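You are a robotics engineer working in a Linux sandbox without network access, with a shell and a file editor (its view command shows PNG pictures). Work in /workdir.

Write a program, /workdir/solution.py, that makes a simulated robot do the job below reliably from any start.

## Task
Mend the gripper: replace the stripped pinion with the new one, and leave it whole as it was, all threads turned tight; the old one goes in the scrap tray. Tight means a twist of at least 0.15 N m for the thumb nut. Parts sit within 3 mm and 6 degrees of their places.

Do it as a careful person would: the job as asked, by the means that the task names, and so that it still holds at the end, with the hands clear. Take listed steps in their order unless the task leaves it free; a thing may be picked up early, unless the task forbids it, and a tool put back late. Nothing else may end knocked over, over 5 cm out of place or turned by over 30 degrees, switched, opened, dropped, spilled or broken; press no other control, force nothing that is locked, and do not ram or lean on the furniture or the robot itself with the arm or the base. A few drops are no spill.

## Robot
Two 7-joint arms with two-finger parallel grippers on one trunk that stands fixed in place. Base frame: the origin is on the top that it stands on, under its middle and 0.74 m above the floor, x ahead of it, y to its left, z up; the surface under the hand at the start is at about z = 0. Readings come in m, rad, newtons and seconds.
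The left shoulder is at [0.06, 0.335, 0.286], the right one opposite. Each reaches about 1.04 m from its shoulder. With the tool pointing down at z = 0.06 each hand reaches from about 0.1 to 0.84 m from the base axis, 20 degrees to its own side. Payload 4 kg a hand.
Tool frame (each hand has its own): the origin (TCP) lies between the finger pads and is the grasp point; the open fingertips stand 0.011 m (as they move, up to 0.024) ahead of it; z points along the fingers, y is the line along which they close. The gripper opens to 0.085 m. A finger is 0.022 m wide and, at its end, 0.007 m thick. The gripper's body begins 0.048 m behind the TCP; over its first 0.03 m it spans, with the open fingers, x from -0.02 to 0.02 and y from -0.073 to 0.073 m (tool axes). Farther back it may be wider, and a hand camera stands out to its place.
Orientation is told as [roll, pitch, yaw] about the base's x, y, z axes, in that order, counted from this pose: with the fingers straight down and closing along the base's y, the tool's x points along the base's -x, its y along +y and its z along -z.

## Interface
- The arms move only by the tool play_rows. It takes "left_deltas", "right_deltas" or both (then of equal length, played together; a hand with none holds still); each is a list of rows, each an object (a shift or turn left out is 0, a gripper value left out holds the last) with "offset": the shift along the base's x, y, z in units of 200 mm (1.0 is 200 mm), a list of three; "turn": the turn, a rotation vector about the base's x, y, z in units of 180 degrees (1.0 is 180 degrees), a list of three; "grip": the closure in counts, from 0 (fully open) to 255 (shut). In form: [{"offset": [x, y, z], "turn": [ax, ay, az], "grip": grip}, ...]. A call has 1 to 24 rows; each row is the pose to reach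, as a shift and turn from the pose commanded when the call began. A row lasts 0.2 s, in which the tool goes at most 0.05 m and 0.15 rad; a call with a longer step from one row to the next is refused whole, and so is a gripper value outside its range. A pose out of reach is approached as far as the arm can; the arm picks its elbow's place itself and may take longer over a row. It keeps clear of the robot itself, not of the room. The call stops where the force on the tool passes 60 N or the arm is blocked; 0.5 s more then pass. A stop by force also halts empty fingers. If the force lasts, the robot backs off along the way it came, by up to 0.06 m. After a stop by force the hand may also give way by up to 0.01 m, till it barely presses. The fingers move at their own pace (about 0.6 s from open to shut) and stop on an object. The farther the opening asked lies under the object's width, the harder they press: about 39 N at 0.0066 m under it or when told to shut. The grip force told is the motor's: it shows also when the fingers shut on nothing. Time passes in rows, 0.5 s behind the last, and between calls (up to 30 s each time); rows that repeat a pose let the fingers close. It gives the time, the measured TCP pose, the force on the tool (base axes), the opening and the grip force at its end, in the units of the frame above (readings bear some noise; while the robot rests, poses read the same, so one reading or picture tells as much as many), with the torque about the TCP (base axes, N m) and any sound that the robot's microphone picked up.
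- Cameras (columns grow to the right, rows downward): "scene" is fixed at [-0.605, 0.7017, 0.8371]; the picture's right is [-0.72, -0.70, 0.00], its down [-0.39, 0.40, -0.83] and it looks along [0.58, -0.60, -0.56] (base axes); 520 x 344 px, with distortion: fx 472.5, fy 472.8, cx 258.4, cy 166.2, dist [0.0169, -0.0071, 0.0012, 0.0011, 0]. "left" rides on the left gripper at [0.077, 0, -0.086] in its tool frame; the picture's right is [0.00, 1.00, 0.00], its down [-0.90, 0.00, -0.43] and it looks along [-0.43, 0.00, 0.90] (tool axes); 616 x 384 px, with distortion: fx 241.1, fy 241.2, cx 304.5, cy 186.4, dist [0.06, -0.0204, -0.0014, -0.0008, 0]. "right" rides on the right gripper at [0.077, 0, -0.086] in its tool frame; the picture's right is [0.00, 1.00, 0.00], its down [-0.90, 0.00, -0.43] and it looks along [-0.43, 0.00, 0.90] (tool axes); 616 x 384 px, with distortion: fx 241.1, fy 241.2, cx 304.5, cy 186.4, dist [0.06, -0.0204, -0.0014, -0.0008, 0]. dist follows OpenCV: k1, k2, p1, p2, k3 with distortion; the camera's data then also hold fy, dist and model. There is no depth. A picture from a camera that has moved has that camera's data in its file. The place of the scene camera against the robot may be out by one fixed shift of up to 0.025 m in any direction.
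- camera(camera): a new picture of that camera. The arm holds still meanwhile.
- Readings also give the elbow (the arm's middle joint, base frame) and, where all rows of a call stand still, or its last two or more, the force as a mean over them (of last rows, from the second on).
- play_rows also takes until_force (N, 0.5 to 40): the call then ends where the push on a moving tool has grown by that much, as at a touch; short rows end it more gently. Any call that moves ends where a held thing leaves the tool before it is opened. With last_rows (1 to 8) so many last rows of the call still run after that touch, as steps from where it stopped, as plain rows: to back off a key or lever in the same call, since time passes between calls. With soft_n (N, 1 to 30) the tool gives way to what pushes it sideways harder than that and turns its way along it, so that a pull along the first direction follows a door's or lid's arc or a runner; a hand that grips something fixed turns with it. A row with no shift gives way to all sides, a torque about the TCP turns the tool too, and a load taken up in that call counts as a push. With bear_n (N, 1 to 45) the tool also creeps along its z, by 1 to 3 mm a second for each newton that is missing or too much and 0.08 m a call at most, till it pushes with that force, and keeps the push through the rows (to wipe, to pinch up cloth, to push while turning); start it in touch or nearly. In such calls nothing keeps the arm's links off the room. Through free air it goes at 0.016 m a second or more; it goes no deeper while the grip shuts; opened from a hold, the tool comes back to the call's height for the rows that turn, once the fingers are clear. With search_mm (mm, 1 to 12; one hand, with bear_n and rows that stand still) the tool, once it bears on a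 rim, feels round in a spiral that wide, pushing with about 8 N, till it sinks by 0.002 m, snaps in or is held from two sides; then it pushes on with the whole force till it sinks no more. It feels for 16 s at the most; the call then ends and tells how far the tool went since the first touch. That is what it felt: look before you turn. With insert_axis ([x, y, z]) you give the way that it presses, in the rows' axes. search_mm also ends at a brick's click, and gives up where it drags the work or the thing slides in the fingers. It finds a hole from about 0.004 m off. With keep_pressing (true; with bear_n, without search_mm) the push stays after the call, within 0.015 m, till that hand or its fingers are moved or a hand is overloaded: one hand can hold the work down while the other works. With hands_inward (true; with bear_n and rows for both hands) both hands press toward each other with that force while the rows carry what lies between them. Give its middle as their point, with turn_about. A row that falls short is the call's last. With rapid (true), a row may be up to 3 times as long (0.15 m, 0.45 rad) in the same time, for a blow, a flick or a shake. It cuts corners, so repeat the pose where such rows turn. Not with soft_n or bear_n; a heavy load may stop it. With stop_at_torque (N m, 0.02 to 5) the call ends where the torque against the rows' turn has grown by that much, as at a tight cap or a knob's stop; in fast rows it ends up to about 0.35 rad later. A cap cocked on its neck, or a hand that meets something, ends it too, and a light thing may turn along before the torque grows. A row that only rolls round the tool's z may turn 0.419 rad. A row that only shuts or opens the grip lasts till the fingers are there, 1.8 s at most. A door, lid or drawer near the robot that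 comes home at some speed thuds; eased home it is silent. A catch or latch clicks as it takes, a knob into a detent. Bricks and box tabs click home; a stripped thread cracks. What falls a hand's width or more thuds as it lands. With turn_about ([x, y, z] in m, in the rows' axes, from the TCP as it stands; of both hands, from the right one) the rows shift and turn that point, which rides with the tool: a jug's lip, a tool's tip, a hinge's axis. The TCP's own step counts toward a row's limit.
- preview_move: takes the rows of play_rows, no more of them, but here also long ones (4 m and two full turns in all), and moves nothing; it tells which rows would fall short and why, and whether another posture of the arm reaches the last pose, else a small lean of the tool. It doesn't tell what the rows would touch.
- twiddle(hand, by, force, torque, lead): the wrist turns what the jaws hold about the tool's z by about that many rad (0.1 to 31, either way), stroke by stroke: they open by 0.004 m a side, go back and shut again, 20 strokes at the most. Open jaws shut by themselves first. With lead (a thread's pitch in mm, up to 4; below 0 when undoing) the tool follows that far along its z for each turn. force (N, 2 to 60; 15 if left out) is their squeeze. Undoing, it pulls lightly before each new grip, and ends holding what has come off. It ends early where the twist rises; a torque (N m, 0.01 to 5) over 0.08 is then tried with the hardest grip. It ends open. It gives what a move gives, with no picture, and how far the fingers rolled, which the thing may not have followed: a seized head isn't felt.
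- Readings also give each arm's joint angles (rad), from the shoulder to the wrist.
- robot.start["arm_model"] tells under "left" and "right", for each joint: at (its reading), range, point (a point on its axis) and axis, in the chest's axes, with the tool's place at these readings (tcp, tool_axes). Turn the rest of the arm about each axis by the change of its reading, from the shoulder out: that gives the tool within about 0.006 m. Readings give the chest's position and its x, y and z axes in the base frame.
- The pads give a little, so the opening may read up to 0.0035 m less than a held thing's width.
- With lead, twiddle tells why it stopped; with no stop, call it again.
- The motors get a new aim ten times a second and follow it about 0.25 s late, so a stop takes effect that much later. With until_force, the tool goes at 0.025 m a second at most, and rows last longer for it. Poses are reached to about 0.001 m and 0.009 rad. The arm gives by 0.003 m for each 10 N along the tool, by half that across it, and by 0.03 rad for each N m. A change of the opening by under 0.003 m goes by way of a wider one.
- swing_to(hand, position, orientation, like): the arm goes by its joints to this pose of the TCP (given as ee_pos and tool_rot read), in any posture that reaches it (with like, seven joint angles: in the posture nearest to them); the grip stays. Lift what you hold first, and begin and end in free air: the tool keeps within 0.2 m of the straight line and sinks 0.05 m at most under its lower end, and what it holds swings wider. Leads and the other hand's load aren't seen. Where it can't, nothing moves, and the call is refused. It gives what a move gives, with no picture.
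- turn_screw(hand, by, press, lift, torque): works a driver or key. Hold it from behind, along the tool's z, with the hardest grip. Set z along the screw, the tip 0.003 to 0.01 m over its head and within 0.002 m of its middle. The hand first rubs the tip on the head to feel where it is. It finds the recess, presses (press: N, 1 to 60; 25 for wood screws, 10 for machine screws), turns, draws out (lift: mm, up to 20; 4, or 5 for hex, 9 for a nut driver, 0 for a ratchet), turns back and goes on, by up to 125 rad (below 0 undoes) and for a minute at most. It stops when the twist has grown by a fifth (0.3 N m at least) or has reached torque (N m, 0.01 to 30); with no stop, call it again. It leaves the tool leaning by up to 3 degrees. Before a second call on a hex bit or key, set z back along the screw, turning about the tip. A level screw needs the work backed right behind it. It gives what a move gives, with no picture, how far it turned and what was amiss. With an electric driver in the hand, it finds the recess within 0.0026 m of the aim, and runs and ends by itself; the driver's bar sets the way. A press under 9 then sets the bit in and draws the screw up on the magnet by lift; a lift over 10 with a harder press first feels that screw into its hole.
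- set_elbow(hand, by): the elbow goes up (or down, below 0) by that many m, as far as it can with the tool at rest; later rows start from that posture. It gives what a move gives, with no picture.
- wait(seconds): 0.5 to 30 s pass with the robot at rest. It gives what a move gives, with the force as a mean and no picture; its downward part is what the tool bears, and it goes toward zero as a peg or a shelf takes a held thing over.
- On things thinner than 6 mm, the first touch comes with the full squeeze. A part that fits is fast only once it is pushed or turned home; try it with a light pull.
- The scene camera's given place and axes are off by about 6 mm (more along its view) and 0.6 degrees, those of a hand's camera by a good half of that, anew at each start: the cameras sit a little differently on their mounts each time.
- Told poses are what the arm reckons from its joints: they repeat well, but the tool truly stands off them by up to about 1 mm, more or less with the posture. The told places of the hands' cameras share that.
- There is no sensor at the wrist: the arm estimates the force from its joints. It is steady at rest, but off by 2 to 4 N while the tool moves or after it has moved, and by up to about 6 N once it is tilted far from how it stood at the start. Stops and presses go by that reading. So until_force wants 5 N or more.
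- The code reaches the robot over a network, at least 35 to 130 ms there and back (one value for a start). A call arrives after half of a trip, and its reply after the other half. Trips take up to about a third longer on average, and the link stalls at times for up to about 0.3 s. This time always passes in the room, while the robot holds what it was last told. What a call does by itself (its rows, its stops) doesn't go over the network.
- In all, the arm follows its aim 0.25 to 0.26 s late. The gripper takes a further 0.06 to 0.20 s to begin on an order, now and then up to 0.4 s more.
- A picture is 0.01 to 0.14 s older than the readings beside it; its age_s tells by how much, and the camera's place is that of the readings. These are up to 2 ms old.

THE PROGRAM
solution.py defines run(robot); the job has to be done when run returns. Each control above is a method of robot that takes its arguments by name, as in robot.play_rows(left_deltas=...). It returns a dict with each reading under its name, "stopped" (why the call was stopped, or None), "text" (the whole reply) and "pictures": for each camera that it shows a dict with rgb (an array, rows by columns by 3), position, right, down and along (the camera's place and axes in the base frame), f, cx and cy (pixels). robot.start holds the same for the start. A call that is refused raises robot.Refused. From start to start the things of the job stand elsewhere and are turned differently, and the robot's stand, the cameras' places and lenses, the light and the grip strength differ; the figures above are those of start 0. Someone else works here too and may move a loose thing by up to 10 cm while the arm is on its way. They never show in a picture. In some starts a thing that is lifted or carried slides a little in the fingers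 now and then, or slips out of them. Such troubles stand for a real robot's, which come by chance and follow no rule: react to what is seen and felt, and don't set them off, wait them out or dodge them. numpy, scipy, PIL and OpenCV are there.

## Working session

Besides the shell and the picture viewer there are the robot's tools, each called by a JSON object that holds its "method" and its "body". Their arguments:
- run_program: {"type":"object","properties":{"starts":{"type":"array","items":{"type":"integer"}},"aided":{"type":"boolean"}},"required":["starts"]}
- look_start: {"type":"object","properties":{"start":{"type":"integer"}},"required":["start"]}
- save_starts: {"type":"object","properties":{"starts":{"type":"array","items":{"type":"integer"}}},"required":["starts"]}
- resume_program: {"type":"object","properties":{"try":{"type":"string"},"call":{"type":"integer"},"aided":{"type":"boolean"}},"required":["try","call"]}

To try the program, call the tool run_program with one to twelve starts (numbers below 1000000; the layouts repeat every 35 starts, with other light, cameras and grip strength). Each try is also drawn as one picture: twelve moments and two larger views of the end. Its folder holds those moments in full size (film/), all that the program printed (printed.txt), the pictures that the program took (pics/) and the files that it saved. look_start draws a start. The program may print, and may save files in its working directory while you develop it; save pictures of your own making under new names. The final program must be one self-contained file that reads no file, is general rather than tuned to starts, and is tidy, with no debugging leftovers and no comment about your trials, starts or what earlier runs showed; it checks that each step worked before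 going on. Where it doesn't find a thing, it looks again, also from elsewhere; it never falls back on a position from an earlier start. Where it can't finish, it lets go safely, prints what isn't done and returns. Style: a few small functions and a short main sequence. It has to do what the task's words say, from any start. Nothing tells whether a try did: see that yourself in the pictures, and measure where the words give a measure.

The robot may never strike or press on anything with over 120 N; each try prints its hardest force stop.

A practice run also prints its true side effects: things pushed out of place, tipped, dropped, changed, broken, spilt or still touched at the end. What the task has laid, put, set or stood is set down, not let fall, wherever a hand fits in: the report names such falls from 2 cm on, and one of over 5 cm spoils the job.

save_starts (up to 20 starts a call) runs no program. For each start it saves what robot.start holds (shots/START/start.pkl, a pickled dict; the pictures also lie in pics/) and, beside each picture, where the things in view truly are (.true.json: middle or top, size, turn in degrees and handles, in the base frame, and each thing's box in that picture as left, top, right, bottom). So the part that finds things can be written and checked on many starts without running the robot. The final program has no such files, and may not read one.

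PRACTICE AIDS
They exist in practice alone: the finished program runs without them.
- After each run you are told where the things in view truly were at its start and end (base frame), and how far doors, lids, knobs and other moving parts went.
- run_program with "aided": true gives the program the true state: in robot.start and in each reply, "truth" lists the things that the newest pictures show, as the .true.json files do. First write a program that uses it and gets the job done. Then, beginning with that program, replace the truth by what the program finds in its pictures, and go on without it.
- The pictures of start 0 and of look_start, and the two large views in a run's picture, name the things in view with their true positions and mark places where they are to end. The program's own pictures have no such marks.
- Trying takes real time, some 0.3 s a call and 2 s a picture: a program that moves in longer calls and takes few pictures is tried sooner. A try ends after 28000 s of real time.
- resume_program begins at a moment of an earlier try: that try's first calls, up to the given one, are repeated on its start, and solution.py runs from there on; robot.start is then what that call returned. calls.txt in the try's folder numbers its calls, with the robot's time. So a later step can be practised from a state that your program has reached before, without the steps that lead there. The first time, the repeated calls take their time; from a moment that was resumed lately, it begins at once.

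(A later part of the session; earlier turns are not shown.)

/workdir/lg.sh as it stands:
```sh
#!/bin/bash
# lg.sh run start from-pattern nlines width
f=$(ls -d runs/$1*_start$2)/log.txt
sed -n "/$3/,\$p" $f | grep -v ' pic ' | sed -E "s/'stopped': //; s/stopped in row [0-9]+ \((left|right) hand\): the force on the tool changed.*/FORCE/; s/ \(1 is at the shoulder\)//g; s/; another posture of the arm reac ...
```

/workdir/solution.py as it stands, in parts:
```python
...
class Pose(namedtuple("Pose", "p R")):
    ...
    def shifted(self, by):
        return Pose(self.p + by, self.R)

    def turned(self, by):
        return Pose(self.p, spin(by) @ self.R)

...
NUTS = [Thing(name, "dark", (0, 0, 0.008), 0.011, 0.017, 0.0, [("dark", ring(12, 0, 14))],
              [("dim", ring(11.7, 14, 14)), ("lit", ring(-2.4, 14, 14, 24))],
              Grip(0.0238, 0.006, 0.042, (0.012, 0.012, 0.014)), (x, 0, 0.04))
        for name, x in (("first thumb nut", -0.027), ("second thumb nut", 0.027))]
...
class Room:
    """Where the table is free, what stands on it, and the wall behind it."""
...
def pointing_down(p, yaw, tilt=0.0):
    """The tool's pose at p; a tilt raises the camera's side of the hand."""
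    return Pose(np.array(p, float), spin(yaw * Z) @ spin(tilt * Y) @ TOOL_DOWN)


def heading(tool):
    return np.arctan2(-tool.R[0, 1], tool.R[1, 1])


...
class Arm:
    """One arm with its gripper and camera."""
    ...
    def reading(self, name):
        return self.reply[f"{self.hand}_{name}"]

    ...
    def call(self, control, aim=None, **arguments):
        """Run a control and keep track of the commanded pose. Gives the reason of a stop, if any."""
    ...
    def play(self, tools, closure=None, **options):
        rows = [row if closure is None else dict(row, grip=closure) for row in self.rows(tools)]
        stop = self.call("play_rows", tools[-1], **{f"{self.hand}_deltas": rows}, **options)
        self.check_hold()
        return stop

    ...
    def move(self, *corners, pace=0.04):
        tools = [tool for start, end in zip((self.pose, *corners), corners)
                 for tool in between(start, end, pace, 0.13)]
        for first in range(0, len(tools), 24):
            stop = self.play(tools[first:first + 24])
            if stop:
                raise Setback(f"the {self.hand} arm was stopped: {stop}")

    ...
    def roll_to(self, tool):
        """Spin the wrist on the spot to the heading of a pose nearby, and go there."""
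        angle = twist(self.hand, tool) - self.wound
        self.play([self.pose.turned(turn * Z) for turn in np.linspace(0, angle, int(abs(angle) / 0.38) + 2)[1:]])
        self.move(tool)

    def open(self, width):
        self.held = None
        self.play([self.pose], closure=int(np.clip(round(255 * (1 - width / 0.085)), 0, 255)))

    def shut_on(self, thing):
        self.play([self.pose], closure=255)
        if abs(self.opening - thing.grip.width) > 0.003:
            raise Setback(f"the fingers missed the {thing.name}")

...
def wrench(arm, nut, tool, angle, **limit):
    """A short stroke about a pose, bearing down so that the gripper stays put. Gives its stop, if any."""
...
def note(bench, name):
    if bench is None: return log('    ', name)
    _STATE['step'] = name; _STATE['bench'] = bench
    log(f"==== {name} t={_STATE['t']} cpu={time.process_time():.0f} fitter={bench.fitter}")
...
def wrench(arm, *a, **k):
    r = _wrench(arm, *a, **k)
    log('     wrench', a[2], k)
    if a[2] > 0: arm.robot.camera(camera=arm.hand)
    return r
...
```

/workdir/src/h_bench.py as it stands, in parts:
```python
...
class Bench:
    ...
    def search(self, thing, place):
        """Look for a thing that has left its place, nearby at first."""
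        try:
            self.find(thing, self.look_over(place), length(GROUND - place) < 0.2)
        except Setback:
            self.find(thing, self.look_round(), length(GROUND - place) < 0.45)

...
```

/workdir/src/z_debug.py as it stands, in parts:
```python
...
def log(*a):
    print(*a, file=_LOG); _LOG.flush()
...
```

```bash
cd /workdir && ./lg.sh 025 30 'second thumb' 40 230;  python3 w.py 025_start8 | head -40 | cut -c1-130
```

```text
==== take off the second thumb nut t=325.9 cpu=17 fitter=right
  #81 t327.3 r  p[.0614,.1247,.115] r[.002,.002,-1.283] w.0355 F[-1.1,1.5,-.4] Mz-.16 q7 .04 
     spot gripper [.0522 .1571 .    ] -> [.0517 .1564 .    ] 106.8
  #83 t328.4 r  p[.061,.1252,.1147] r[.004,-.002,-1.283] w.0355 F[-.7,1.6,.0] Mz-.11 q7 .037 
  #85 t33.4 r  p[.0434,.1826,.099] r[.0,.0,-.492] w.0355 F[-.8,.0,-.9] Mz-.11 q7 .668 
  #87 t332.4 r {'until_force': 6} p[.0434,.1825,.0689] r[.002,.0,-.494] w.0355 F[-1.1,2.0,1.8] Mz.03 q7 .644 
  #88 t333.4 r  p[.0436,.1827,.0693] r[-.004,-.002,-1.047] w.0355 F[-.5,-.4,-1.7] Mz-.17 q7 .384 
  #89 t334.1 r  p[.0435,.1825,.0689] r[-.003,-.002,-1.042] w.0355 F[-.3,-.1,-1.4] Mz-.1 q7 .386 
  #90 t335.3 r  p[.0438,.1826,.07] r[-.003,-.002,-1.042] w.023 F[1.3,.5,-1.4] Mz-.14 q7 .387 
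  #91 t34.4 r {'bear_n': 12} p[.0434,.1822,.0699] r[.005,-.005,.056] w.023 F[1.4,-1.5,12.8] Mz-.12 q7 1.244 
  #92 t341.8 r  p[.0433,.1821,.0699] r[.005,-.004,.058] w.0365 F[.0,3.2,-.5] Mz-.14 q7 1.244 
  #93 t342.6 r  p[.0439,.1824,.0734] r[.005,-.004,.058] w.0365 F[.1,3.5,-2.5] Mz-.05 q7 1.248 
     wrench -1.1 {}
  #94 t343.9 r  p[.0442,.1821,.0733] r[.002,.002,-1.016] w.0365 F[.3,.8,-1.0] Mz.04 q7 .799 
  #95 t344.7 r  p[.0431,.1822,.0692] r[-.004,.002,-1.014] w.0365 F[.0,.5,.7] Mz-.09 q7 .803 
  #96 t351.8 twidd r {'by': np.float64(-1.5),'lead': np.float64(-1.0),'force': 18} p[.0436,.1824,.0695] r[.0,.003,.489] w.0352 F[.6,.7,-.9] Mz-.11 q7 1.761 {'fingers rolled': -1.501,'strokes': 2}
  #97 t353.5 r  p[.0441,.1821,.0693] r[-.002,.007,-1.017] w.0352 F[.0,2.7,1.0] Mz-.1 q7 .887 
  #98 t354.3 r  p[.0437,.1822,.0691] r[.002,-.002,-1.012] w.0352 F[-.4,2.8,.6] Mz.0 q7 .88 
  #99 t368.2 twidd r {'by': np.float64(-1.5),'lead': np.float64(-1.0),'force': 18} p[.0438,.1814,.0698] r[.0,-.002,.469] w.0352 F[.3,1.8,-.2] Mz-.03 q7 1.642 {'fingers rolled': -1.501,'strokes': 2}
  #100 t369.9 r  p[.0438,.1821,.0691] r[-.003,-.005,-1.012] w.0352 F[-1.4,.0,.9] Mz-.05 q7 .874 
  #101 t37.6 r  p[.0439,.182,.0691] r[-.002,-.005,-1.007] w.0352 F[-1.1,-.1,1.3] Mz-.1 q7 .878 
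  #102 t384.5 twidd r {'by': np.float64(-1.5),'lead': np.float64(-1.0),'force': 18} p[.0433,.1824,.0705] r[.005,.002,.476] w.0355 F[.1,1.7,-.9] Mz-.09 q7 1.656 {'fingers rolled': -1.501,'strokes': 2}
  #103 t386.2 r  p[.0431,.1819,.0708] r[.003,-.002,-1.016] w.0355 F[-.3,1.8,-.1] Mz.01 q7 .86 
  #104 t386.9 r  p[.0443,.1817,.0702] r[.003,-.002,-1.016] w.0355 F[-.4,2.7,.1] Mz-.13 q7 .864 
  #105 t40.5 twidd r {'by': np.float64(-1.5),'lead': np.float64(-1.0),'force': 18} p[.043,.183,.0704] r[-.003,-.005,.466] w.0355 F[-.9,1.1,-.5] Mz-.17 q7 1.621 {'fingers rolled': -1.501,'strokes': 2}
  #106 t402.2 r  p[.0434,.1826,.07] r[-.003,.0,-1.011] w.0355 F[.4,.6,1.2] Mz-.13 q7 .874 
  #107 t402.9 r  p[.0436,.1816,.0698] r[.003,.002,-1.007] w.0355 F[-.1,1.2,.7] Mz-.06 q7 .874 
  #108 t416.8 twidd r {'by': np.float64(-1.5),'lead': np.float64(-1.0),'force': 18} p[.0429,.1829,.0703] r[.0,-.002,.471] w.0358 F[-.2,.6,-1.7] Mz-.09 q7 1.639 {'fingers rolled': -1.501,'strokes': 2}
  #109 t418.5 r  p[.0429,.1826,.0704] r[.003,-.006,-1.01] w.0358 F[-.3,.7,-.1] Mz-.16 q7 .864 
  #110 t419.2 r  p[.0436,.1819,.0703] r[.002,.004,-1.006] w.0358 F[-1.2,1.1,-.1] Mz-.01 q7 .876 
  #111 t433.1 twidd r {'by': np.float64(-1.5),'lead': np.float64(-1.0),'force': 18} p[.0419,.1834,.0707] r[-.005,.0,.476] w.0358 F[.2,.9,-.1] Mz-.09 q7 1.642 {'fingers rolled': -1.501,'strokes': 2}
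  #112 t434.8 r  p[.0416,.1833,.0709] r[-.002,.002,-1.011] w.0358 F[.0,1.0,-.5] Mz-.06 q7 .862 
  #113 t435.6 r  p[.0436,.1821,.0705] r[.005,.003,-1.011] w.0358 F[-.2,.9,-.5] Mz-.1 q7 .864 
  #114 t449.5 twidd r {'by': np.float64(-1.5),'lead': np.float64(-1.0),'force': 18} p[.0414,.1835,.0709] r[.0,.002,.475] w.0355 F[-1.8,.1,.2] Mz-.04 q7 1.639 {'fingers rolled': -1.501,'strokes': 2}
  #115 t451.2 r  p[.0411,.1839,.0707] r[-.005,.002,-1.014] w.0355 F[.0,1.9,-.2] Mz-.02 q7 .867 
  #116 t451.9 r  p[.0436,.1827,.0705] r[-.004,.001,-1.009] w.0355 F[-.1,1.9,-.2] Mz.03 q7 .874 
  #117 t465.5 twidd r {'by': np.float64(-1.5),'lead': np.float64(-1.0),'force': 18} p[.0426,.1834,.0712] r[-.007,.003,.468] w.0352 F[.3,1.8,-1.3] Mz-.13 q7 1.642 {'fingers rolled': -1.501,'strokes': 2}
  #118 t467.2 r  p[.0419,.1836,.0714] r[-.014,.007,-1.017] w.0352 F[-1.0,1.6,.4] Mz-.21 q7 .902 
  #119 t467.9 r  p[.0438,.1829,.0718] r[-.002,.0,-1.016] w.0352 F[-1.4,1.1,-.3] Mz-.1 q7 .869 
  #120 t481.8 twidd r {'by': np.float64(-1.5),'lead': np.float64(-1.0),'force': 18} p[.0407,.1835,.072] r[-.005,.0,.464] w.0352 F[.7,.1,.1] Mz-.06 q7 1.627 {'fingers rolled': -1.501,'strokes': 2}
runs/025_start8/log.txt
==== screw the first thumb nut tight t=6
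    tw #277 p[0.1635, -0.0346, 0.0729] {'fingers rolled': 3.002, 'strokes': 3}
    tw #286 p[0.1642, -0.0346, 0.072] {'fingers rolled': 3.002, 'strokes': 4}
    tw #304 p[0.1639, -0.0356, 0.0688]  {'fingers rolled': 0.541, 'strokes': 1}
    1.1 {0.33}      Mz [-0.25, -0.03, -0.12] nut z 0.047 dnut 1.13 body -90 Fz 14.0 w 0.0231
    1.1 {0.33}      Mz [-0.21, 0.02, -0.22] nut z 0.047 dnut 0.49 body -90 Fz 12.8 w 0.0231
    0.35 {0.22} STOP Mz [-0.06, -0.18, -0.03] nut z 0.047 dnut 0.00 body -90 Fz -0.2 w 0.0231
    0.35 {0.22}      Mz [-0.18, 0.02, -0.13] nut z 0.047 dnut 0.02 body -90 Fz 9.6 w 0.0239
    1.1 {0.33}      Mz [0.07, 0.09, -0.19] nut z 0.047 dnut 0.03 body -90 Fz 13.0 w 0.0231
    0.35 {0.22} STOP Mz [-0.19, -0.01, 0.01] nut z 0.047 dnut 0.02 body -90 Fz -0.5 w 0.0235
    0.35 {0.22}      Mz [-0.25, 0.03, -0.08] nut z 0.047 dnut 0.02 body -91 Fz 9.9 w 0.0235
    1.1 {0.33} STOP Mz [-0.2, -0.27, -0.14] nut z 0.047 dnut 0.02 body -90 Fz 1.4 w 0.0235
    0.35 {0.22} STOP Mz [-0.05, -0.07, 0.03] nut z 0.047 dnut 0.00 body -90 Fz 0.3 w 0.0231
    0.35 {0.22} STOP Mz [-0.08, -0.07, -0.19] nut z 0.047 dnut 0.00 body -90 Fz -0.6 w 0.0235
    0.35 {0.22} STOP Mz [-0.18, -0.09, -0.12] nut z 0.047 dnut 0.02 body -90 Fz -1.8 w 0.0235
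    0.35 {0.22}      Mz [-0.15, 0.0, -0.16] nut z 0.047 dnut 0.00 body -90 Fz 10.8 w 0.0235
    1.1 {0.33}      Mz [-0.01, 0.06, -0.16] nut z 0.047 dnut 0.03 body -90 Fz 12.0 w 0.0235
    0.35 {0.22}      Mz [-0.11, 0.23, -0.1] nut z 0.047 dnut 0.02 body -90 Fz 7.4 w 0.0231
    1.1 {0.33} STOP Mz [-0.17, -0.21, -0.16] nut z 0.047 dnut 0.00 body -90 Fz 1.8 w 0.0235
    0.35 {0.22}      Mz [-0.19, 0.03, -0.11] nut z 0.047 dnut 0.00 body -90 Fz 10.3 w 0.0231
    1.1 {0.33} STOP Mz [0.02, -0.09, -0.15] nut z 0.047 dnut 0.03 body -90 Fz 0.0 w 0.0235
    0.35 {0.22}      Mz [-0.19, 0.1, -0.07] nut z 0.047 dnut 0.00 body -90 Fz 11.5 w 0.0231
    1.1 {0.33}      Mz [-0.1, 0.03, -0.13] nut z 0.047 dnut 0.02 body -90 Fz 12.0 w 0.0235
    0.35 {0.22}      Mz [-0.15, 0.03, -0.12] nut z 0.047 dnut 0.00 body -90 Fz 10.1 w 0.0231
    1.1 {0.33} STOP Mz [-0.09, -0.03, -0.11] nut z 0.047 dnut 0.00 body -90 Fz -0.5 w 0.0231
    0.35 {0.22}      Mz [-0.16, -0.03, -0.19] nut z 0.047 dnut 0.00 body -90 Fz 8.0 w 0.0231
    1.1 {0.33} STOP Mz [-0.15, -0.15, -0.11] nut z 0.047 dnut 0.02 body -90 Fz -0.6 w 0.0231
    0.35 {0.22}      Mz [-0.16, -0.04, -0.19] nut z 0.047 dnut 0.00 body -90 Fz 9.1 w 0.0231
    1.1 {0.33} STOP Mz [-0.05, -0.16, -0.15] nut z 0.047 dnut 0.00 body -90 Fz -0.6 w 0.0235
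    0.35 {0.22}      Mz [-0.14, 0.01, -0.1] nut z 0.047 dnut 0.00 body -89 Fz 8.4 w 0.0231
    1.1 {0.33} STOP Mz [-0.23, -0.02, -0.04] nut z 0.047 dnut 0.00 body -89 Fz -1.5 w 0.0235
    0.35 {0.22}      Mz [-0.04, -0.02, -0.12] nut z 0.047 dnut 0.00 body -89 Fz 9.0 w 0.0231
    1.1 {0.33}      Mz [-0.04, 0.12, -0.08] nut z 0.047 dnut 0.03 body -90 Fz 10.4 w 0.0239
    0.35 {0.22}      Mz [-0.16, -0.02, -0.05] nut z 0.047 dnut 0.00 body -90 Fz 9.5 w 0.0235
    1.1 {0.33}      Mz [-0.19, 0.17, -0.1] nut z 0.047 dnut 0.03 body -90 Fz 10.5 w 0.0239
    0.35 {0.22}      Mz [-0.05, -0.1, -0.08] nut z 0.047 dnut 0.00 body -90 Fz 8.5 w 0.0235
    1.1 {0.33} STOP Mz [-0.06, -0.07, -0.08] nut z 0.047 dnut 0.00 body -89 Fz -0.7 w 0.0231
    0.35 {0.22}      Mz [-0.1, -0.03, -0.1] nut z 0.047 dnut 0.00 body -89 Fz 8.8 w 0.0235
    1.1 {0.33} STOP Mz [-0.29, -0.19, -0.09] nut z 0.047 dnut 0.02 body -89 Fz 2.2 w 0.0235Traceback (most recent call last):
  File "/workdir/w.py", line 14, in <module>
    print('   ',L[i-1].strip()[7:].replace("'stop_at_torque': ",''),'STOP' if 'stopped' in L[j] else '    ','Mz',mz,'nut z',n[0][2],'dnut %.2f'%np.radians((m[1]-n[1]+180)%360-180),'body',g and g.group(2), 'Fz',re.search(r' F\[.*?, .*?, (.*?)\]',L[j]).group(1),'w',re.search(r' w(\S+)',L[j]).group(1))
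    ~~~~~^^^^^^^^^^^^^^^^^^^^^^^^^^^^^^^^^^^^^^^^^^^^^^^^^^^^^^^^^^^^^^^^^^^^^^^^^^^^^^^^^^^^^^^^^^^^^^^^^^^^^^^^^^^^^^^^^^^^^^^^^^^^^^^^^^^^^^^^^^^^^^^^^^^^^^^^^^^^^^^^^^^^^^^^^^^^^^^^^^^^^^^^^^^^^^^^^^^^^^^^^^^^^^^^^^^^^^^^^^^^^^^^^^^^^^^^^^^^^^^^^^^^^^^^^^^^^^^^^^^^^^^^^^^^^^^^^^^^^^^^^^^^^^^^^^^
BrokenPipeError: [Errno 32] Broken pipe
```

```bash
cd /workdir && grep -n -m6 -A3 "stop_at_torque': 0.33" runs/025_start8/log.txt | cut -c1-170 | head -12; ls exp* *.py; sed -n 1,12p runs/025_start8/calls.txt
```

```text
321:  #317 t874.3 play_ l {'bear_n': 12, 'stop_at_torque': 0.33} p[0.1649, -0.0353, 0.0681] r[-0.005, 0.003, 1.026] w0.0231 F[0.6, 4.1, 14.0] Mz-0.03 q7 0.784 
322-  #318 t875.7 play_ l  p[0.1648, -0.0353, 0.068] r[-0.005, 0.003, 1.026] w0.0363 F[0.0, 0.3, -0.5] Mz-0.12 q7 0.784 
323-  #319 t876.5 play_ l  p[0.165, -0.0348, 0.0734] r[-0.005, 0.003, 1.026] w0.0363 F[0.3, 0.1, -1.3] Mz-0.09 q7 0.784 
324:     wrench 1.1 {'stop_at_torque': 0.33}
325-  #320 pic left gripper [0.172, -0.062, 0.025] y-90 short ra[0.111, -0.081, 0.025] y-90 long rac[0.131, -0.042, 0.025] y-90 new pini[0.165, -0.062, 0.032] y30 window 
326-  #321 t877.9 play_ l  p[0.1651, -0.0343, 0.0725] r[0.002, 0.0, 2.126] w0.0363 F[1.0, 0.7, -0.8] Mz-0.23 q7 0.202 
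327-  #322 t878.7 play_ l  p[0.1647, -0.0347, 0.0689] r[0.0, -0.002, 2.119] w0.0363 F[1.0, 0.9, -0.6] Mz-0.21 q7 0.208 
--
329:  #324 t885.2 play_ l {'bear_n': 12, 'stop_at_torque': 0.33} p[0.1644, -0.0369, 0.0642] r[-0.002, 0.003, 1.037] w0.0231 F[-0.3, 2.4, 12.8] Mz0.02 q7 0.979 
330-  #325 t886.8 play_ l  p[0.1644, -0.0369, 0.0642] r[0.0, 0.002, 1.037] w0.0363 F[0.8, 0.6, -1.9] Mz-0.22 q7 0.977 
331-  #326 t887.6 play_ l  p[0.1651, -0.035, 0.0686] r[0.0, 0.004, 1.021] w0.0363 F[-0.3, 0.6, 0.0] Mz-0.2 q7 0.988 
332:     wrench 1.1 {'stop_at_torque': 0.33}
b.py
ba.py
data.py
e1.py
e10.py
e11.py
e12.py
e13.py
e2.py
e3.py
e4.py
e5.py
e6.py
e7.py
e8.py
e9.py
kin.py
lib0.py
mont.py
pre.py
r.py
solution.py
sv.py
t.py
tab.py
v.py
vis0.py
w.py
x1.py
1 0.1 s camera
2 0.2 s camera
3 0.3 s camera
4 1.9 s play_rows
5 3.2 s play_rows
6 12.6 s swing_to
7 12.6 s camera
8 22.6 s swing_to
9 22.6 s camera
10 25.2 s swing_to
11 25.3 s camera
12 27.9 s swing_tols: cannot access 'exp*': No such file or directory
```

```bash
cd /workdir && cp solution.py sol_backup.py && cat src/[a-i]_*.py | grep -v '^ *note(' > solution.py && cat >> solution.py <<'E'

def run(robot):
    arm = Arm(robot, 'left', Room())
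    yaw = heading(arm.pose) + 0.55
    def mz(): return arm.reading('moment')[2]
    def still(**k):
        arm.call('wait', seconds=1.5); return mz()
    print('waits', [still() for _ in range(6)])
    for z, bear in ((0.0693, 0), (0.0693, 0), (0.0693, 4), (0.0693, 8), (0.0693, 12), (0.066, 0), (0.066, 6), (0.0693, 0)):
        tool = pointing_down((0.1648, -0.035, z), yaw)
        arm.roll_to(tool.turned(0.3 * Z))
        arm.shut_on(NUTS[0]); gf = arm.reading('grip_force'); m0 = still()
        turns = np.r_[0, 0, np.linspace(0, 0.4, 9), [0.4] * 6]
        arm.play([arm.pose.turned(-t * Z) for t in turns], **(dict(bear_n=bear) if bear else {}))
        m1, f, zz = mz(), arm.reading('contact_force')[2], arm.pose.p[2]
        extra = {k: v for k, v in arm.reply.items() if 'mean' in k}
        m2 = still(); m3 = still()
        arm.open(0.036); m4 = still()
        arm.move(arm.pose.shifted(0.01 * Z))
        T = robot.camera(camera='left')['truth']
        print(z, bear, 'gf', gf, 'M', m0, m1, m2, m3, m4, 'Fz', f, 'z', zz.round(4), [t['yaw'] for t in T if t['name'] == 'gripper body' or t['name'] == 'thumb nut'], extra)
    print(robot.wait(seconds=1)['text'][:900])
E
```

```text
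(no output)
```

{"method": "resume_program", "body": {"try": "025_start8", "call": 326, "aided": true}}

```text
start 8: the program ran to its end; ended at 1040 s after 95 calls; force stops 0; side effects: none; picture: runs/026_start8/film.png
truly, at the start (base frame, m): gripper body middle [0.171, -0.061, 0.025], turned -89.0 degrees; short rack finger middle [0.11, -0.082, 0.025], turned -89.0 degrees; long rack finger middle [0.129, -0.043, 0.025], turned -89.0 degrees; new pinion middle [0.106, -0.206, 0.012], turned 70.0 degrees; window cover middle [0.164, -0.062, 0.036], turned -89.0 degrees; thumb nut middle [0.164, -0.035, 0.047], turned -89.0 degrees; thumb nut middle [0.165, -0.089, 0.047], turned -89.0 degrees; stripped pinion middle [0.164, -0.062, 0.032], turned -89.0 degrees; leaflet middle [0.445, -0.111, 0.133], turned -84.0 degrees; scrap tray middle [0.196, 0.187, 0.015], turned -101.0 degrees; calculator middle [0.483, 0.45, 0.01], turned -98.0 degrees; hex key set middle [0.504, -0.64, 0.014], turned 115.0 degrees
truly, at the end (base frame, m): gripper body middle [0.17, -0.062, 0.025], turned -93.0 degrees; short rack finger middle [0.109, -0.078, 0.025], turned -93.0 degrees; long rack finger middle [0.13, -0.041, 0.025], turned -93.0 degrees; new pinion middle [0.164, -0.062, 0.032], turned 27.0 degrees; window cover middle [0.163, -0.062, 0.036], turned -93.0 degrees; thumb nut middle [0.165, -0.035, 0.047], turned 9.0 degrees; thumb nut middle [0.252, -0.132, 0.007], turned -23.0 degrees; stripped pinion middle [0.197, 0.188, 0.016], turned -89.0 degrees; scrap tray top [0.196, 0.187, 0.004], turned -101.0 degrees; scrap tray middle [0.196, 0.187, 0.015], turned -101.0 degrees; leaflet middle [0.445, -0.111, 0.133], turned -84.0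 degrees
waits [-0.2, -0.19, -0.17, -0.16, -0.17, -0.18]
0.0693 0 gf 27.7 M -0.01 -0.05 0.05 -0.04 -0.22 Fz -0.2 z 0.0695 [-92.0, 13.0, -23.0] {'left_mean force': [0.1, -0.42, -0.67], 'right_mean force': [0.29, 0.88, -0.7]}
0.0693 0 gf 28.3 M -0.17 -0.08 0.06 0.04 -0.12 Fz 1.1 z 0.0693 [-92.0, 12.0, -23.0] {'left_mean force': [0.65, 0.77, -0.11], 'right_mean force': [1.3, -0.11, -0.99]}
0.0693 4 gf 27.8 M -0.02 0.05 0.1 -0.01 -0.08 Fz 2.3 z 0.0689 [-92.0, 11.0, -23.0] {'left_mean force': [-0.89, 0.47, 3.42], 'right_mean force': [1.08, 0.0, -0.65]}
0.0693 8 gf 27.7 M -0.16 0.04 -0.02 -0.14 -0.14 Fz 9.7 z 0.0673 [-93.0, 11.0, -23.0] {'left_mean force': [-1.83, 0.66, 7.83], 'right_mean force': [1.16, 0.33, -0.63]}
0.0693 12 gf 27.7 M 0.17 -0.01 -0.03 -0.08 -0.07 Fz 12.7 z 0.0663 [-92.0, 11.0, -23.0] {'left_mean force': [2.27, 2.02, 11.85], 'right_mean force': [1.2, -0.03, -0.99]}
0.066 0 gf 27.5 M -0.15 0.09 0.05 -0.11 -0.14 Fz -0.1 z 0.0661 [-93.0, 10.0, -23.0] {'left_mean force': [0.56, 0.48, -0.08], 'right_mean force': [1.65, 0.56, -0.62]}
0.066 6 gf 27.5 M -0.08 -0.05 -0.02 -0.08 -0.14 Fz 6.2 z 0.0641 [-93.0, 9.0, -23.0] {'left_mean force': [0.21, 0.51, 6.02], 'right_mean force': [2.35, -0.01, -1.02]}
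0.0693 0 gf 27.8 M -0.03 0.01 -0.03 -0.08 -0.09 Fz 0.0 z 0.0696 [-93.0, 9.0, -23.0] {'left_mean force': [0.99, 0.39, -0.47], 'right_mean force': [2.15, -0.31, -1.0]}
time: 1040.3
left_ee_pos: [0.1653, -0.0353, 0.0793]
left_tool_rot: [-0.005, -0.002, 1.475]
left_contact_force: [1.1, 1.8, -0.3]
left_mean force: [0.94, 1.83, -0.24]
left_moment: [-0.04, 0.16, -0.07]
left_gripper_width: 0.0363
left_grip_force: 0.1
left_joint angles: [1.433, 0.517, 0.194, 2.051, -0.164, 0.588, 0.539]
left_elbow: [0.094, 0.1239, 0.6509]
right_ee_pos: [0.0517, -0.6146, 0.4199]
right_tool_rot: [0.0, -0.002, 1.541]
right_contact_force: [2.3, -0.2, -0.6]
right_mean force: [2.22, -0.22, -0.76]
right_moment: [0.2, 0.63, -0.11]
right_gripper_width: 0.03
right_grip_force: 0.0
right_joint angles: [-1.574, -0.068, 0.028, 1.564, 0.002, 1.648, 0.002]
right_elbow: [0.0552, -0.302, 0.706]
chest position: [-0.0001, -0.0, 0.2857]
chest axes: [[1.0, 0.0, 0.0], [0.0, 1.0, 0.0], [0.0, 0.0, 1.0]]
```

```bash
cd /workdir && cat > mk.sh <<'E'
#!/bin/bash
# mk.sh file : solution.py = library + experiment
cd /workdir; cat src/[a-y]_*.py | grep -v '^ *note(' > solution.py; cat $1 >> solution.py
E
chmod +x mk.sh; cat > x2.py <<'E'

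def run(robot):
    arm = Arm(robot, 'right', Room()); nut = NUTS[1]
    def truth(tag):
        T = robot.camera(camera=arm.hand)['truth']
        print(tag, arm.pose.p.round(4), 'gf', arm.reading('grip_force'), [(t['name'][:5], t['yaw'], t['centre'][2]) for t in T if t['name'] in ('gripper body', 'thumb nut', 'stripped pinion') and 'centre' in t])
    tool = arm.pose; truth('start')
    arm.shut_on(nut); truth('shut'); arm.open(0.036)
    wrench(arm, nut, tool, -1.1); truth('wrench')
    tool = tool.turned(-0.52 * Z)
    for k in range(5):
        arm.roll_to(tool); truth(' rolled')
        arm.call('twiddle', hand=arm.hand, by=-1.5, lead=-1, force=18); truth('twiddle')
E
./mk.sh x2.py
```

```text
(no output)
```

{"method": "resume_program", "body": {"try": "025_start30", "call": 87, "aided": true}}

```text
start 30: the program ran to its end; ended at 420 s after 36 calls; force stops 0; side effects: none; picture: runs/027_start30/film.png
truly, at the start (base frame, m): gripper body middle [0.046, 0.155, 0.025], turned 107.0 degrees; short rack finger middle [0.099, 0.191, 0.025], turned 107.0 degrees; long rack finger middle [0.091, 0.148, 0.025], turned 107.0 degrees; window cover middle [0.052, 0.157, 0.036], turned 107.0 degrees; thumb nut middle [0.06, 0.131, 0.047], turned 107.0 degrees; thumb nut middle [0.044, 0.183, 0.047], turned 107.0 degrees; stripped pinion middle [0.052, 0.157, 0.032], turned 107.0 degrees; scrap tray top [0.018, -0.143, 0.004], turned 111.0 degrees
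truly, at the end (base frame, m): gripper body middle [0.044, 0.155, 0.025], turned 109.0 degrees; short rack finger middle [0.095, 0.192, 0.025], turned 109.0 degrees; long rack finger middle [0.089, 0.15, 0.025], turned 109.0 degrees; window cover middle [0.049, 0.157, 0.036], turned 109.0 degrees; thumb nut middle [-0.084, 0.189, 0.007], turned 156.0 degrees; thumb nut middle [0.041, 0.182, 0.048], turned -119.0 degrees; stripped pinion middle [0.05, 0.157, 0.032], turned 109.0 degrees; scrap tray top [0.018, -0.143, 0.004], turned 111.0 degrees; scrap tray middle [0.018, -0.143, 0.015], turned 111.0 degrees; leaflet middle [-0.278, 0.053, 0.133], turned 107.0 degrees
start [0.0434 0.1825 0.0689] gf 0.1 [('gripp', 107.0, 0.025), ('thumb', 156.0, 0.007), ('thumb', 107.0, 0.047), ('strip', 107.0, 0.032)]
shut [0.0434 0.1824 0.069 ] gf 34.5 [('gripp', 107.0, 0.025), ('thumb', 156.0, 0.007), ('thumb', 107.0, 0.047), ('strip', 107.0, 0.032)]
wrench [0.0438 0.1823 0.0722] gf 0.0 [('gripp', 107.0, 0.025), ('thumb', 156.0, 0.007), ('thumb', 169.0, 0.047), ('strip', 107.0, 0.032)]
 rolled [0.0433 0.1825 0.0689] gf 0.0 [('gripp', 107.0, 0.025), ('thumb', 156.0, 0.007), ('thumb', 169.0, 0.047), ('strip', 107.0, 0.032)]
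twiddle [0.044  0.1829 0.0696] gf 0.0 [('gripp', 107.0, 0.025), ('thumb', 156.0, 0.007), ('thumb', -105.0, 0.047), ('strip', 107.0, 0.032)]
 rolled [0.0433 0.1824 0.0687] gf 0.1 [('gripp', 107.0, 0.025), ('thumb', 156.0, 0.007), ('thumb', -105.0, 0.047), ('strip', 107.0, 0.032)]
twiddle [0.0436 0.1825 0.0687] gf 0.1 [('gripp', 107.0, 0.025), ('thumb', 156.0, 0.007), ('thumb', -18.0, 0.048), ('strip', 107.0, 0.032)]
 rolled [0.0434 0.1826 0.0688] gf 0.0 [('gripp', 107.0, 0.025), ('thumb', 156.0, 0.007), ('thumb', -18.0, 0.048), ('strip', 107.0, 0.032)]
twiddle [0.0438 0.1825 0.0686] gf 0.1 [('gripp', 107.0, 0.025), ('thumb', 156.0, 0.007), ('thumb', 69.0, 0.048), ('strip', 107.0, 0.032)]
 rolled [0.0434 0.1825 0.0688] gf 0.0 [('gripp', 107.0, 0.025), ('thumb', 156.0, 0.007), ('thumb', 69.0, 0.048), ('strip', 107.0, 0.032)]
twiddle [0.0433 0.1834 0.0689] gf 0.1 [('gripp', 108.0, 0.025), ('thumb', 156.0, 0.007), ('thumb', 155.0, 0.048), ('strip', 108.0, 0.032)]
 rolled [0.0433 0.1826 0.0691] gf 0.0 [('gripp', 108.0, 0.025), ('thumb', 156.0, 0.007), ('thumb', 155.0, 0.048), ('strip', 108.0, 0.032)]
twiddle [0.0429 0.1828 0.0694] gf 0.1 [('gripp', 109.0, 0.025), ('thumb', 156.0, 0.007), ('thumb', -119.0, 0.048), ('strip', 109.0, 0.032)]
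```

```bash
cd /workdir && ./lg.sh 025 30 'second thumb' 400 260 | grep -E 'twidd|SETB' | sed -E 's/\{.by.*force.: 18\}//; s/r\[[^]]*\]//' | cut -c1-140 | sed -n '8,44p'; ./lg.sh 025 30 'first thumb' 400 260 | grep -E 'twidd' | sed -E 's/\{.by.*force.: 18\}//; s/r\[[^]]*\]//' | cut -c1-200 | sed -n '10,14p'
```

```text
  #117 t465.5 twidd r  p[.0426,.1834,.0712]  w.0352 F[.3,1.8,-1.3] Mz-.13 q7 1.642 {'fingers rolled': -1.501,'strokes': 2}
  #120 t481.8 twidd r  p[.0407,.1835,.072]  w.0352 F[.7,.1,.1] Mz-.06 q7 1.627 {'fingers rolled': -1.501,'strokes': 2}
  #123 t498.1 twidd r  p[.0411,.1839,.0711]  w.0368 F[-.9,1.4,1.4] Mz-.14 q7 1.655 {'fingers rolled': -1.501,'strokes': 2}
  #126 t514.4 twidd r  p[.0421,.185,.0719]  w.0358 F[.4,.1,.3] Mz.03 q7 1.649 {'fingers rolled': -1.501,'strokes': 2}
  #129 t53.4 twidd r  p[.0412,.1844,.0724]  w.0358 F[.7,.4,-.5] Mz-.02 q7 1.648 {'fingers rolled': -1.501,'strokes': 2}
  #132 t546.8 twidd r  p[.0393,.1849,.0725]  w.0355 F[-.7,1.5,.8] Mz-.22 q7 1.635 {'fingers rolled': -1.501,'strokes': 2}
  #135 t563.1 twidd r  p[.0407,.185,.0727]  w.0352 F[-1.5,2.2,.0] Mz-.09 q7 1.634 {'fingers rolled': -1.501,'strokes': 2}
  #138 t579.4 twidd r  p[.0403,.1842,.0734]  w.0352 F[-.7,1.4,-.3] Mz-.05 q7 1.628 {'fingers rolled': -1.501,'strokes': 2}
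  #141 t595.4 twidd r  p[.0406,.1843,.0735]  w.0352 F[.2,1.1,1.0] Mz-.1 q7 1.649 {'fingers rolled': -1.501,'strokes': 2}
  #144 t611.7 twidd r  p[.0415,.1847,.074]  w.0352 F[.5,.8,-.2] Mz-.07 q7 1.644 {'fingers rolled': -1.501,'strokes': 2}
  #147 t628.0 twidd r  p[.0412,.1836,.0741]  w.0352 F[-.2,1.6,1.3] Mz-.11 q7 1.641 {'fingers rolled': -1.501,'strokes': 2}
  #150 t644.5 twidd r  p[.0408,.1829,.0737]  w.0355 F[1.2,1.8,-1.5] Mz-.08 q7 1.637 {'fingers rolled': -1.501,'strokes': 2}
  #153 t66.8 twidd r  p[.0412,.1849,.0743]  w.0355 F[-.7,.8,-1.6] Mz-.03 q7 1.644 {'fingers rolled': -1.501,'strokes': 2}
  #156 t676.8 twidd r  p[.0389,.1832,.075]  w.0358 F[.0,2.0,-1.2] Mz-.13 q7 1.644 {'fingers rolled': -1.501,'strokes': 2}
  #159 t693.1 twidd r  p[.0406,.1851,.0743]  w.0355 F[1.1,2.3,-.4] Mz-.18 q7 1.634 {'fingers rolled': -1.501,'strokes': 2}
  #162 t709.1 twidd r  p[.0393,.1837,.0757]  w.0352 F[.0,1.3,.8] Mz-.15 q7 1.67 {'fingers rolled': -1.501,'strokes': 2}
  #165 t725.4 twidd r  p[.0408,.185,.0754]  w.0352 F[-.3,1.1,-.1] Mz-.15 q7 1.655 {'fingers rolled': -1.501,'strokes': 2}
  #168 t741.7 twidd r  p[.0415,.1836,.0747]  w.0352 F[-.4,1.6,-.8] Mz-.17 q7 1.648 {'fingers rolled': -1.501,'strokes': 2}
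  #171 t758.0 twidd r  p[.0419,.1851,.0766]  w.0352 F[-1.4,.9,-.5] Mz-.11 q7 1.642 {'fingers rolled': -1.501,'strokes': 2}
  #174 t774.3 twidd r  p[.0422,.1854,.0761]  w.0352 F[-.3,.3,-.3] Mz-.23 q7 1.639 {'fingers rolled': -1.501,'strokes': 2}
  #177 t79.3 twidd r  p[.0421,.1853,.076]  w.0352 F[-.8,1.6,-.4] Mz-.19 q7 1.646 {'fingers rolled': -1.501,'strokes': 2}
  #180 t806.3 twidd r  p[.0423,.1842,.0756]  w.0355 F[-1.9,2.6,-.5] Mz-.3 q7 1.635 {'fingers rolled': -1.501,'strokes': 2}
  #183 t822.6 twidd r  p[.0425,.1869,.0768]  w.0368 F[-.2,1.1,.5] Mz-.13 q7 1.682 {'fingers rolled': -1.501,'strokes': 2}
  #186 t838.9 twidd r  p[.0429,.1862,.0767]  w.0358 F[-1.4,2.7,.2] Mz-.08 q7 1.674 {'fingers rolled': -1.501,'strokes': 2}
  #189 t854.9 twidd r  p[.0416,.1846,.078]  w.0358 F[-.9,2.5,-.8] Mz-.18 q7 1.655 {'fingers rolled': -1.501,'strokes': 2}
  #192 t871.2 twidd r  p[.0416,.1867,.0772]  w.0352 F[-2.1,.9,.7] Mz-.13 q7 1.644 {'fingers rolled': -1.501,'strokes': 2}
  #195 t887.5 twidd r  p[.0417,.1845,.0775]  w.0352 F[.6,.5,.4] Mz-.17 q7 1.66 {'fingers rolled': -1.501,'strokes': 2}
  #198 t911.3 twidd r  p[.0413,.1815,.0774]  w.0355 F[-.9,.4,.4] Mz-.09 q7 1.468 {'fingers rolled': -1.484,'strokes': 3}
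  #201 t935.5 twidd r  p[.0422,.1813,.0783]  w.0365 F[-.8,1.5,.4] Mz-.08 q7 1.325 {'fingers rolled': -1.484,'strokes': 3}
  #204 t952.4 twidd r  p[.0412,.1813,.078]  w.0352 F[-.9,2.1,-1.2] Mz-.08 q7 1.726 {'fingers rolled': -1.501,'strokes': 3}
  #207 t962.3 twidd r  p[.0427,.1815,.079]  w.0355 F[.8,1.6,-.2] Mz-.16 q7 1.768 {'fingers rolled': -1.501,'strokes': 2}
  #210 t978.0 twidd r  p[.0433,.1807,.0791]  w.0355 F[1.0,1.2,-1.0] Mz-.11 q7 1.655 {'fingers rolled': -1.501,'strokes': 2}
  #213 t994.0 twidd r  p[.0439,.181,.0788]  w.0355 F[-.5,1.7,-.1] Mz-.12 q7 1.651 {'fingers rolled': -1.501,'strokes': 2}
  #216 t1008.6 twidd r  p[.0426,.1823,.0793]  w.0355 F[-.7,1.6,.0] Mz-.15 q7 .792 {'fingers rolled': -.314,'strokes': 2}
==== SETBACK the second thumb nut does not come off t=1008.6 cpu=18 fitter=right
==== SETBACK swing_to was refused: it found no way there; nothing moved t=1023.2 cpu=19 fitter=right
==== SETBACK swing_to was refused: it found no way there; nothing moved t=1023.2 cpu=19 fitter=right
  #62 t258.0 twidd r  p[.0597,.1299,.074]  w.0352 F[.6,2.5,-.4] Mz-.03 q7 1.169 {'fingers rolled': -3.002,'strokes': 2}
  #65 t273.2 twidd r  p[.0595,.1304,.0747]  w.0355 F[.1,1.2,-.5] Mz-.16 q7 1.477 {'fingers rolled': -3.002,'strokes': 2}
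  #68 t295.0 twidd r  p[.0599,.1303,.0757]  w.0368 F[-.6,2.4,.0] Mz-.04 q7 1.227 {'fingers rolled': -3.002,'strokes': 2}
  #71 t314.8 twidd r  p[.0604,.1305,.0801]  w.0237 F[-.6,.6,-.5] Mz-.14 q7 1.187 {'it has come off its thread and is still held','fingers rolled': -3.002,'strokes': 2}
  #96 t351.8 twidd r  p[.0436,.1824,.0695]  w.0352 F[.6,.7,-.9] Mz-.11 q7 1.761 {'fingers rolled': -1.501,'strokes': 2}
```

```bash
cd /workdir && cat > x2.py <<'E'

def run(robot):
    arm = Arm(robot, 'right', Room()); nut = NUTS[1]
    def truth(tag):
        T = robot.camera(camera=arm.hand)['truth']
        print(tag, arm.reply['time'], arm.pose.p.round(4), [(t['name'][:5], t['yaw'], t['centre']) for t in T if t['name'] in ('gripper body', 'thumb nut') and 'centre' in t and t['centre'][2] > .02])
    tool = arm.pose; truth('start')
    wrench(arm, nut, tool, -1.1); truth('wrench')
    tool = tool.turned(-0.52 * Z)
    arm.roll_to(tool)
    for k in range(22):
        turns = np.linspace(0, 1.5, 5)
        rows = arm.rows([arm.pose.turned(t * Z) for t in np.r_[turns, turns[::-1]]])
        for i, r in enumerate(rows): r['grip'] = 255 if i < 5 else 147
        arm.call('play_rows', arm.pose, right_deltas=rows)
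        if k % 3 == 0: truth(f'stroke {k} {arm.reply["stopped"]}')
        arm.move(tool.shifted(0.00024 * (k + 1) * Z))
    for k in range(8):
        stop = arm.call('twiddle', hand=arm.hand, by=-1.5, lead=-1, force=18); truth('twiddle')
        if stop or arm.opening < .026: print(stop); break
        arm.roll_to(tool.shifted(0.00024 * (k + 23) * Z))
E
./mk.sh x2.py; python3 - <<'E'
import re,glob,numpy as np
for f in sorted(glob.glob('/workdir/runs/02[45]*/log.txt')):
    d=[];last=None
    for l in open(f):
        m=re.search(r' p(\[[^]]*\])',l)
        if m:
            p=np.array(eval(m.group(1)))
            if 'twidd' in l: d.append(p[:2]-last[:2])
            last=p
    d=np.array(d)*1000; print(f.split('/')[3],len(d),np.linalg.norm(d,axis=1).mean().round(1),np.linalg.norm(d,axis=1).max().round(1),end=' | ')
E
```

```text
024_start12 52 0.7 2.6 | 024_start17 52 0.9 2.8 | 024_start2 52 1.3 4.0 | 024_start20 64 1.1 2.4 | 024_start23 26 3.0 5.6 | 024_start30 13 1.8 3.3 | 024_start4 53 0.9 2.5 | 024_start7 53 0.8 3.0 | 025_start0 52 0.8 2.1 | 025_start1 52 1.0 2.2 | 025_start10 52 1.4 3.6 | 025_start11 64 1.5 5.6 | 025_start13 64 1.3 4.4 | 025_start14 52 1.6 4.7 | 025_start27 26 1.6 3.1 | 025_start30 54 2.4 5.2 | 025_start5 52 0.9 2.1 | 025_start6 52 1.1 3.0 | 025_start8 52 1.0 2.3 | 025_start9 64 1.6 2.8 | 
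```

{"method": "resume_program", "body": {"try": "025_start30", "call": 87, "aided": true}}

```text
start 30: the program ran to its end; ended at 569 s after 94 calls; force stops 0; side effects: none; picture: runs/028_start30/film.png
truly, at the start (base frame, m): gripper body middle [0.046, 0.155, 0.025], turned 107.0 degrees; short rack finger middle [0.099, 0.191, 0.025], turned 107.0 degrees; long rack finger middle [0.091, 0.148, 0.025], turned 107.0 degrees; window cover middle [0.052, 0.157, 0.036], turned 107.0 degrees; thumb nut middle [0.06, 0.131, 0.047], turned 107.0 degrees; thumb nut middle [0.044, 0.183, 0.047], turned 107.0 degrees; stripped pinion middle [0.052, 0.157, 0.032], turned 107.0 degrees; scrap tray top [0.018, -0.143, 0.004], turned 111.0 degrees
truly, at the end (base frame, m): gripper body middle [0.047, 0.155, 0.025], turned 111.0 degrees; short rack finger middle [0.096, 0.195, 0.025], turned 112.0 degrees; long rack finger middle [0.093, 0.152, 0.025], turned 112.0 degrees; new pinion middle [-0.091, 0.082, 0.012], turned -5.0 degrees; window cover middle [0.053, 0.157, 0.036], turned 111.0 degrees; thumb nut middle [-0.084, 0.189, 0.007], turned 156.0 degrees; thumb nut middle [0.043, 0.182, 0.053], turned -178.0 degrees; stripped pinion middle [0.053, 0.157, 0.032], turned 111.0 degrees; scrap tray top [0.018, -0.143, 0.004], turned 111.0 degrees; scrap tray middle [0.018, -0.143, 0.015], turned 111.0 degrees; leaflet middle [-0.278, 0.053, 0.133], turned 107.0 degrees
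start 332.4 [0.0434 0.1825 0.0689] [('gripp', 107.0, [0.045, 0.154, 0.025]), ('thumb', 107.0, [0.044, 0.182, 0.047])]
wrench 342.9 [0.0431 0.1824 0.0724] [('gripp', 107.0, [0.045, 0.155, 0.025]), ('thumb', 169.0, [0.044, 0.182, 0.047])]
stroke 0 None 349.1 [0.0435 0.1827 0.069 ] [('gripp', 107.0, [0.046, 0.155, 0.025]), ('thumb', -112.0, [0.044, 0.182, 0.047])]
stroke 3 None 362.5 [0.0435 0.1824 0.0698] [('gripp', 108.0, [0.046, 0.154, 0.025]), ('thumb', 135.0, [0.043, 0.182, 0.048])]
stroke 6 None 376.0 [0.0435 0.1825 0.0704] [('gripp', 109.0, [0.047, 0.154, 0.025]), ('thumb', 29.0, [0.044, 0.182, 0.049])]
stroke 9 None 389.3 [0.0433 0.1824 0.071 ] [('gripp', 109.0, [0.047, 0.155, 0.025]), ('thumb', -82.0, [0.044, 0.182, 0.049])]
stroke 12 None 402.4 [0.0434 0.1826 0.0718] [('gripp', 109.0, [0.047, 0.155, 0.025]), ('thumb', 168.0, [0.044, 0.182, 0.05])]
stroke 15 None 415.7 [0.0435 0.1825 0.0724] [('gripp', 110.0, [0.047, 0.154, 0.025]), ('thumb', 61.0, [0.044, 0.182, 0.051])]
stroke 18 None 429.7 [0.0434 0.1825 0.0732] [('gripp', 110.0, [0.047, 0.155, 0.025]), ('thumb', -50.0, [0.044, 0.182, 0.052])]
stroke 21 None 443.2 [0.0434 0.1825 0.0741] [('gripp', 111.0, [0.048, 0.155, 0.025]), ('thumb', -152.0, [0.044, 0.182, 0.052])]
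twiddle 451.4 [0.0441 0.1822 0.0743] [('gripp', 111.0, [0.048, 0.155, 0.025]), ('thumb', -67.0, [0.045, 0.182, 0.052])]
twiddle 467.7 [0.0442 0.1829 0.0753] [('gripp', 111.0, [0.048, 0.155, 0.025]), ('thumb', 18.0, [0.044, 0.183, 0.053])]
twiddle 484.3 [0.0436 0.1822 0.075 ] [('gripp', 111.0, [0.048, 0.155, 0.025]), ('thumb', 103.0, [0.044, 0.183, 0.053])]
twiddle 500.4 [0.044  0.1821 0.0754] [('gripp', 111.0, [0.048, 0.155, 0.025]), ('thumb', -170.0, [0.044, 0.183, 0.053])]
twiddle 516.8 [0.0441 0.1824 0.0755] [('gripp', 111.0, [0.048, 0.155, 0.025]), ('thumb', -82.0, [0.044, 0.182, 0.053])]
twiddle 533.2 [0.0432 0.1825 0.0758] [('gripp', 111.0, [0.048, 0.155, 0.025]), ('thumb', 4.0, [0.044, 0.183, 0.053])]
twiddle 549.7 [0.0435 0.182  0.0756] [('gripp', 111.0, [0.047, 0.155, 0.025]), ('thumb', 91.0, [0.043, 0.182, 0.053])]
twiddle 566.1 [0.0439 0.1823 0.0761] [('gripp', 111.0, [0.047, 0.155, 0.025]), ('thumb', -178.0, [0.043, 0.182, 0.053])]
```

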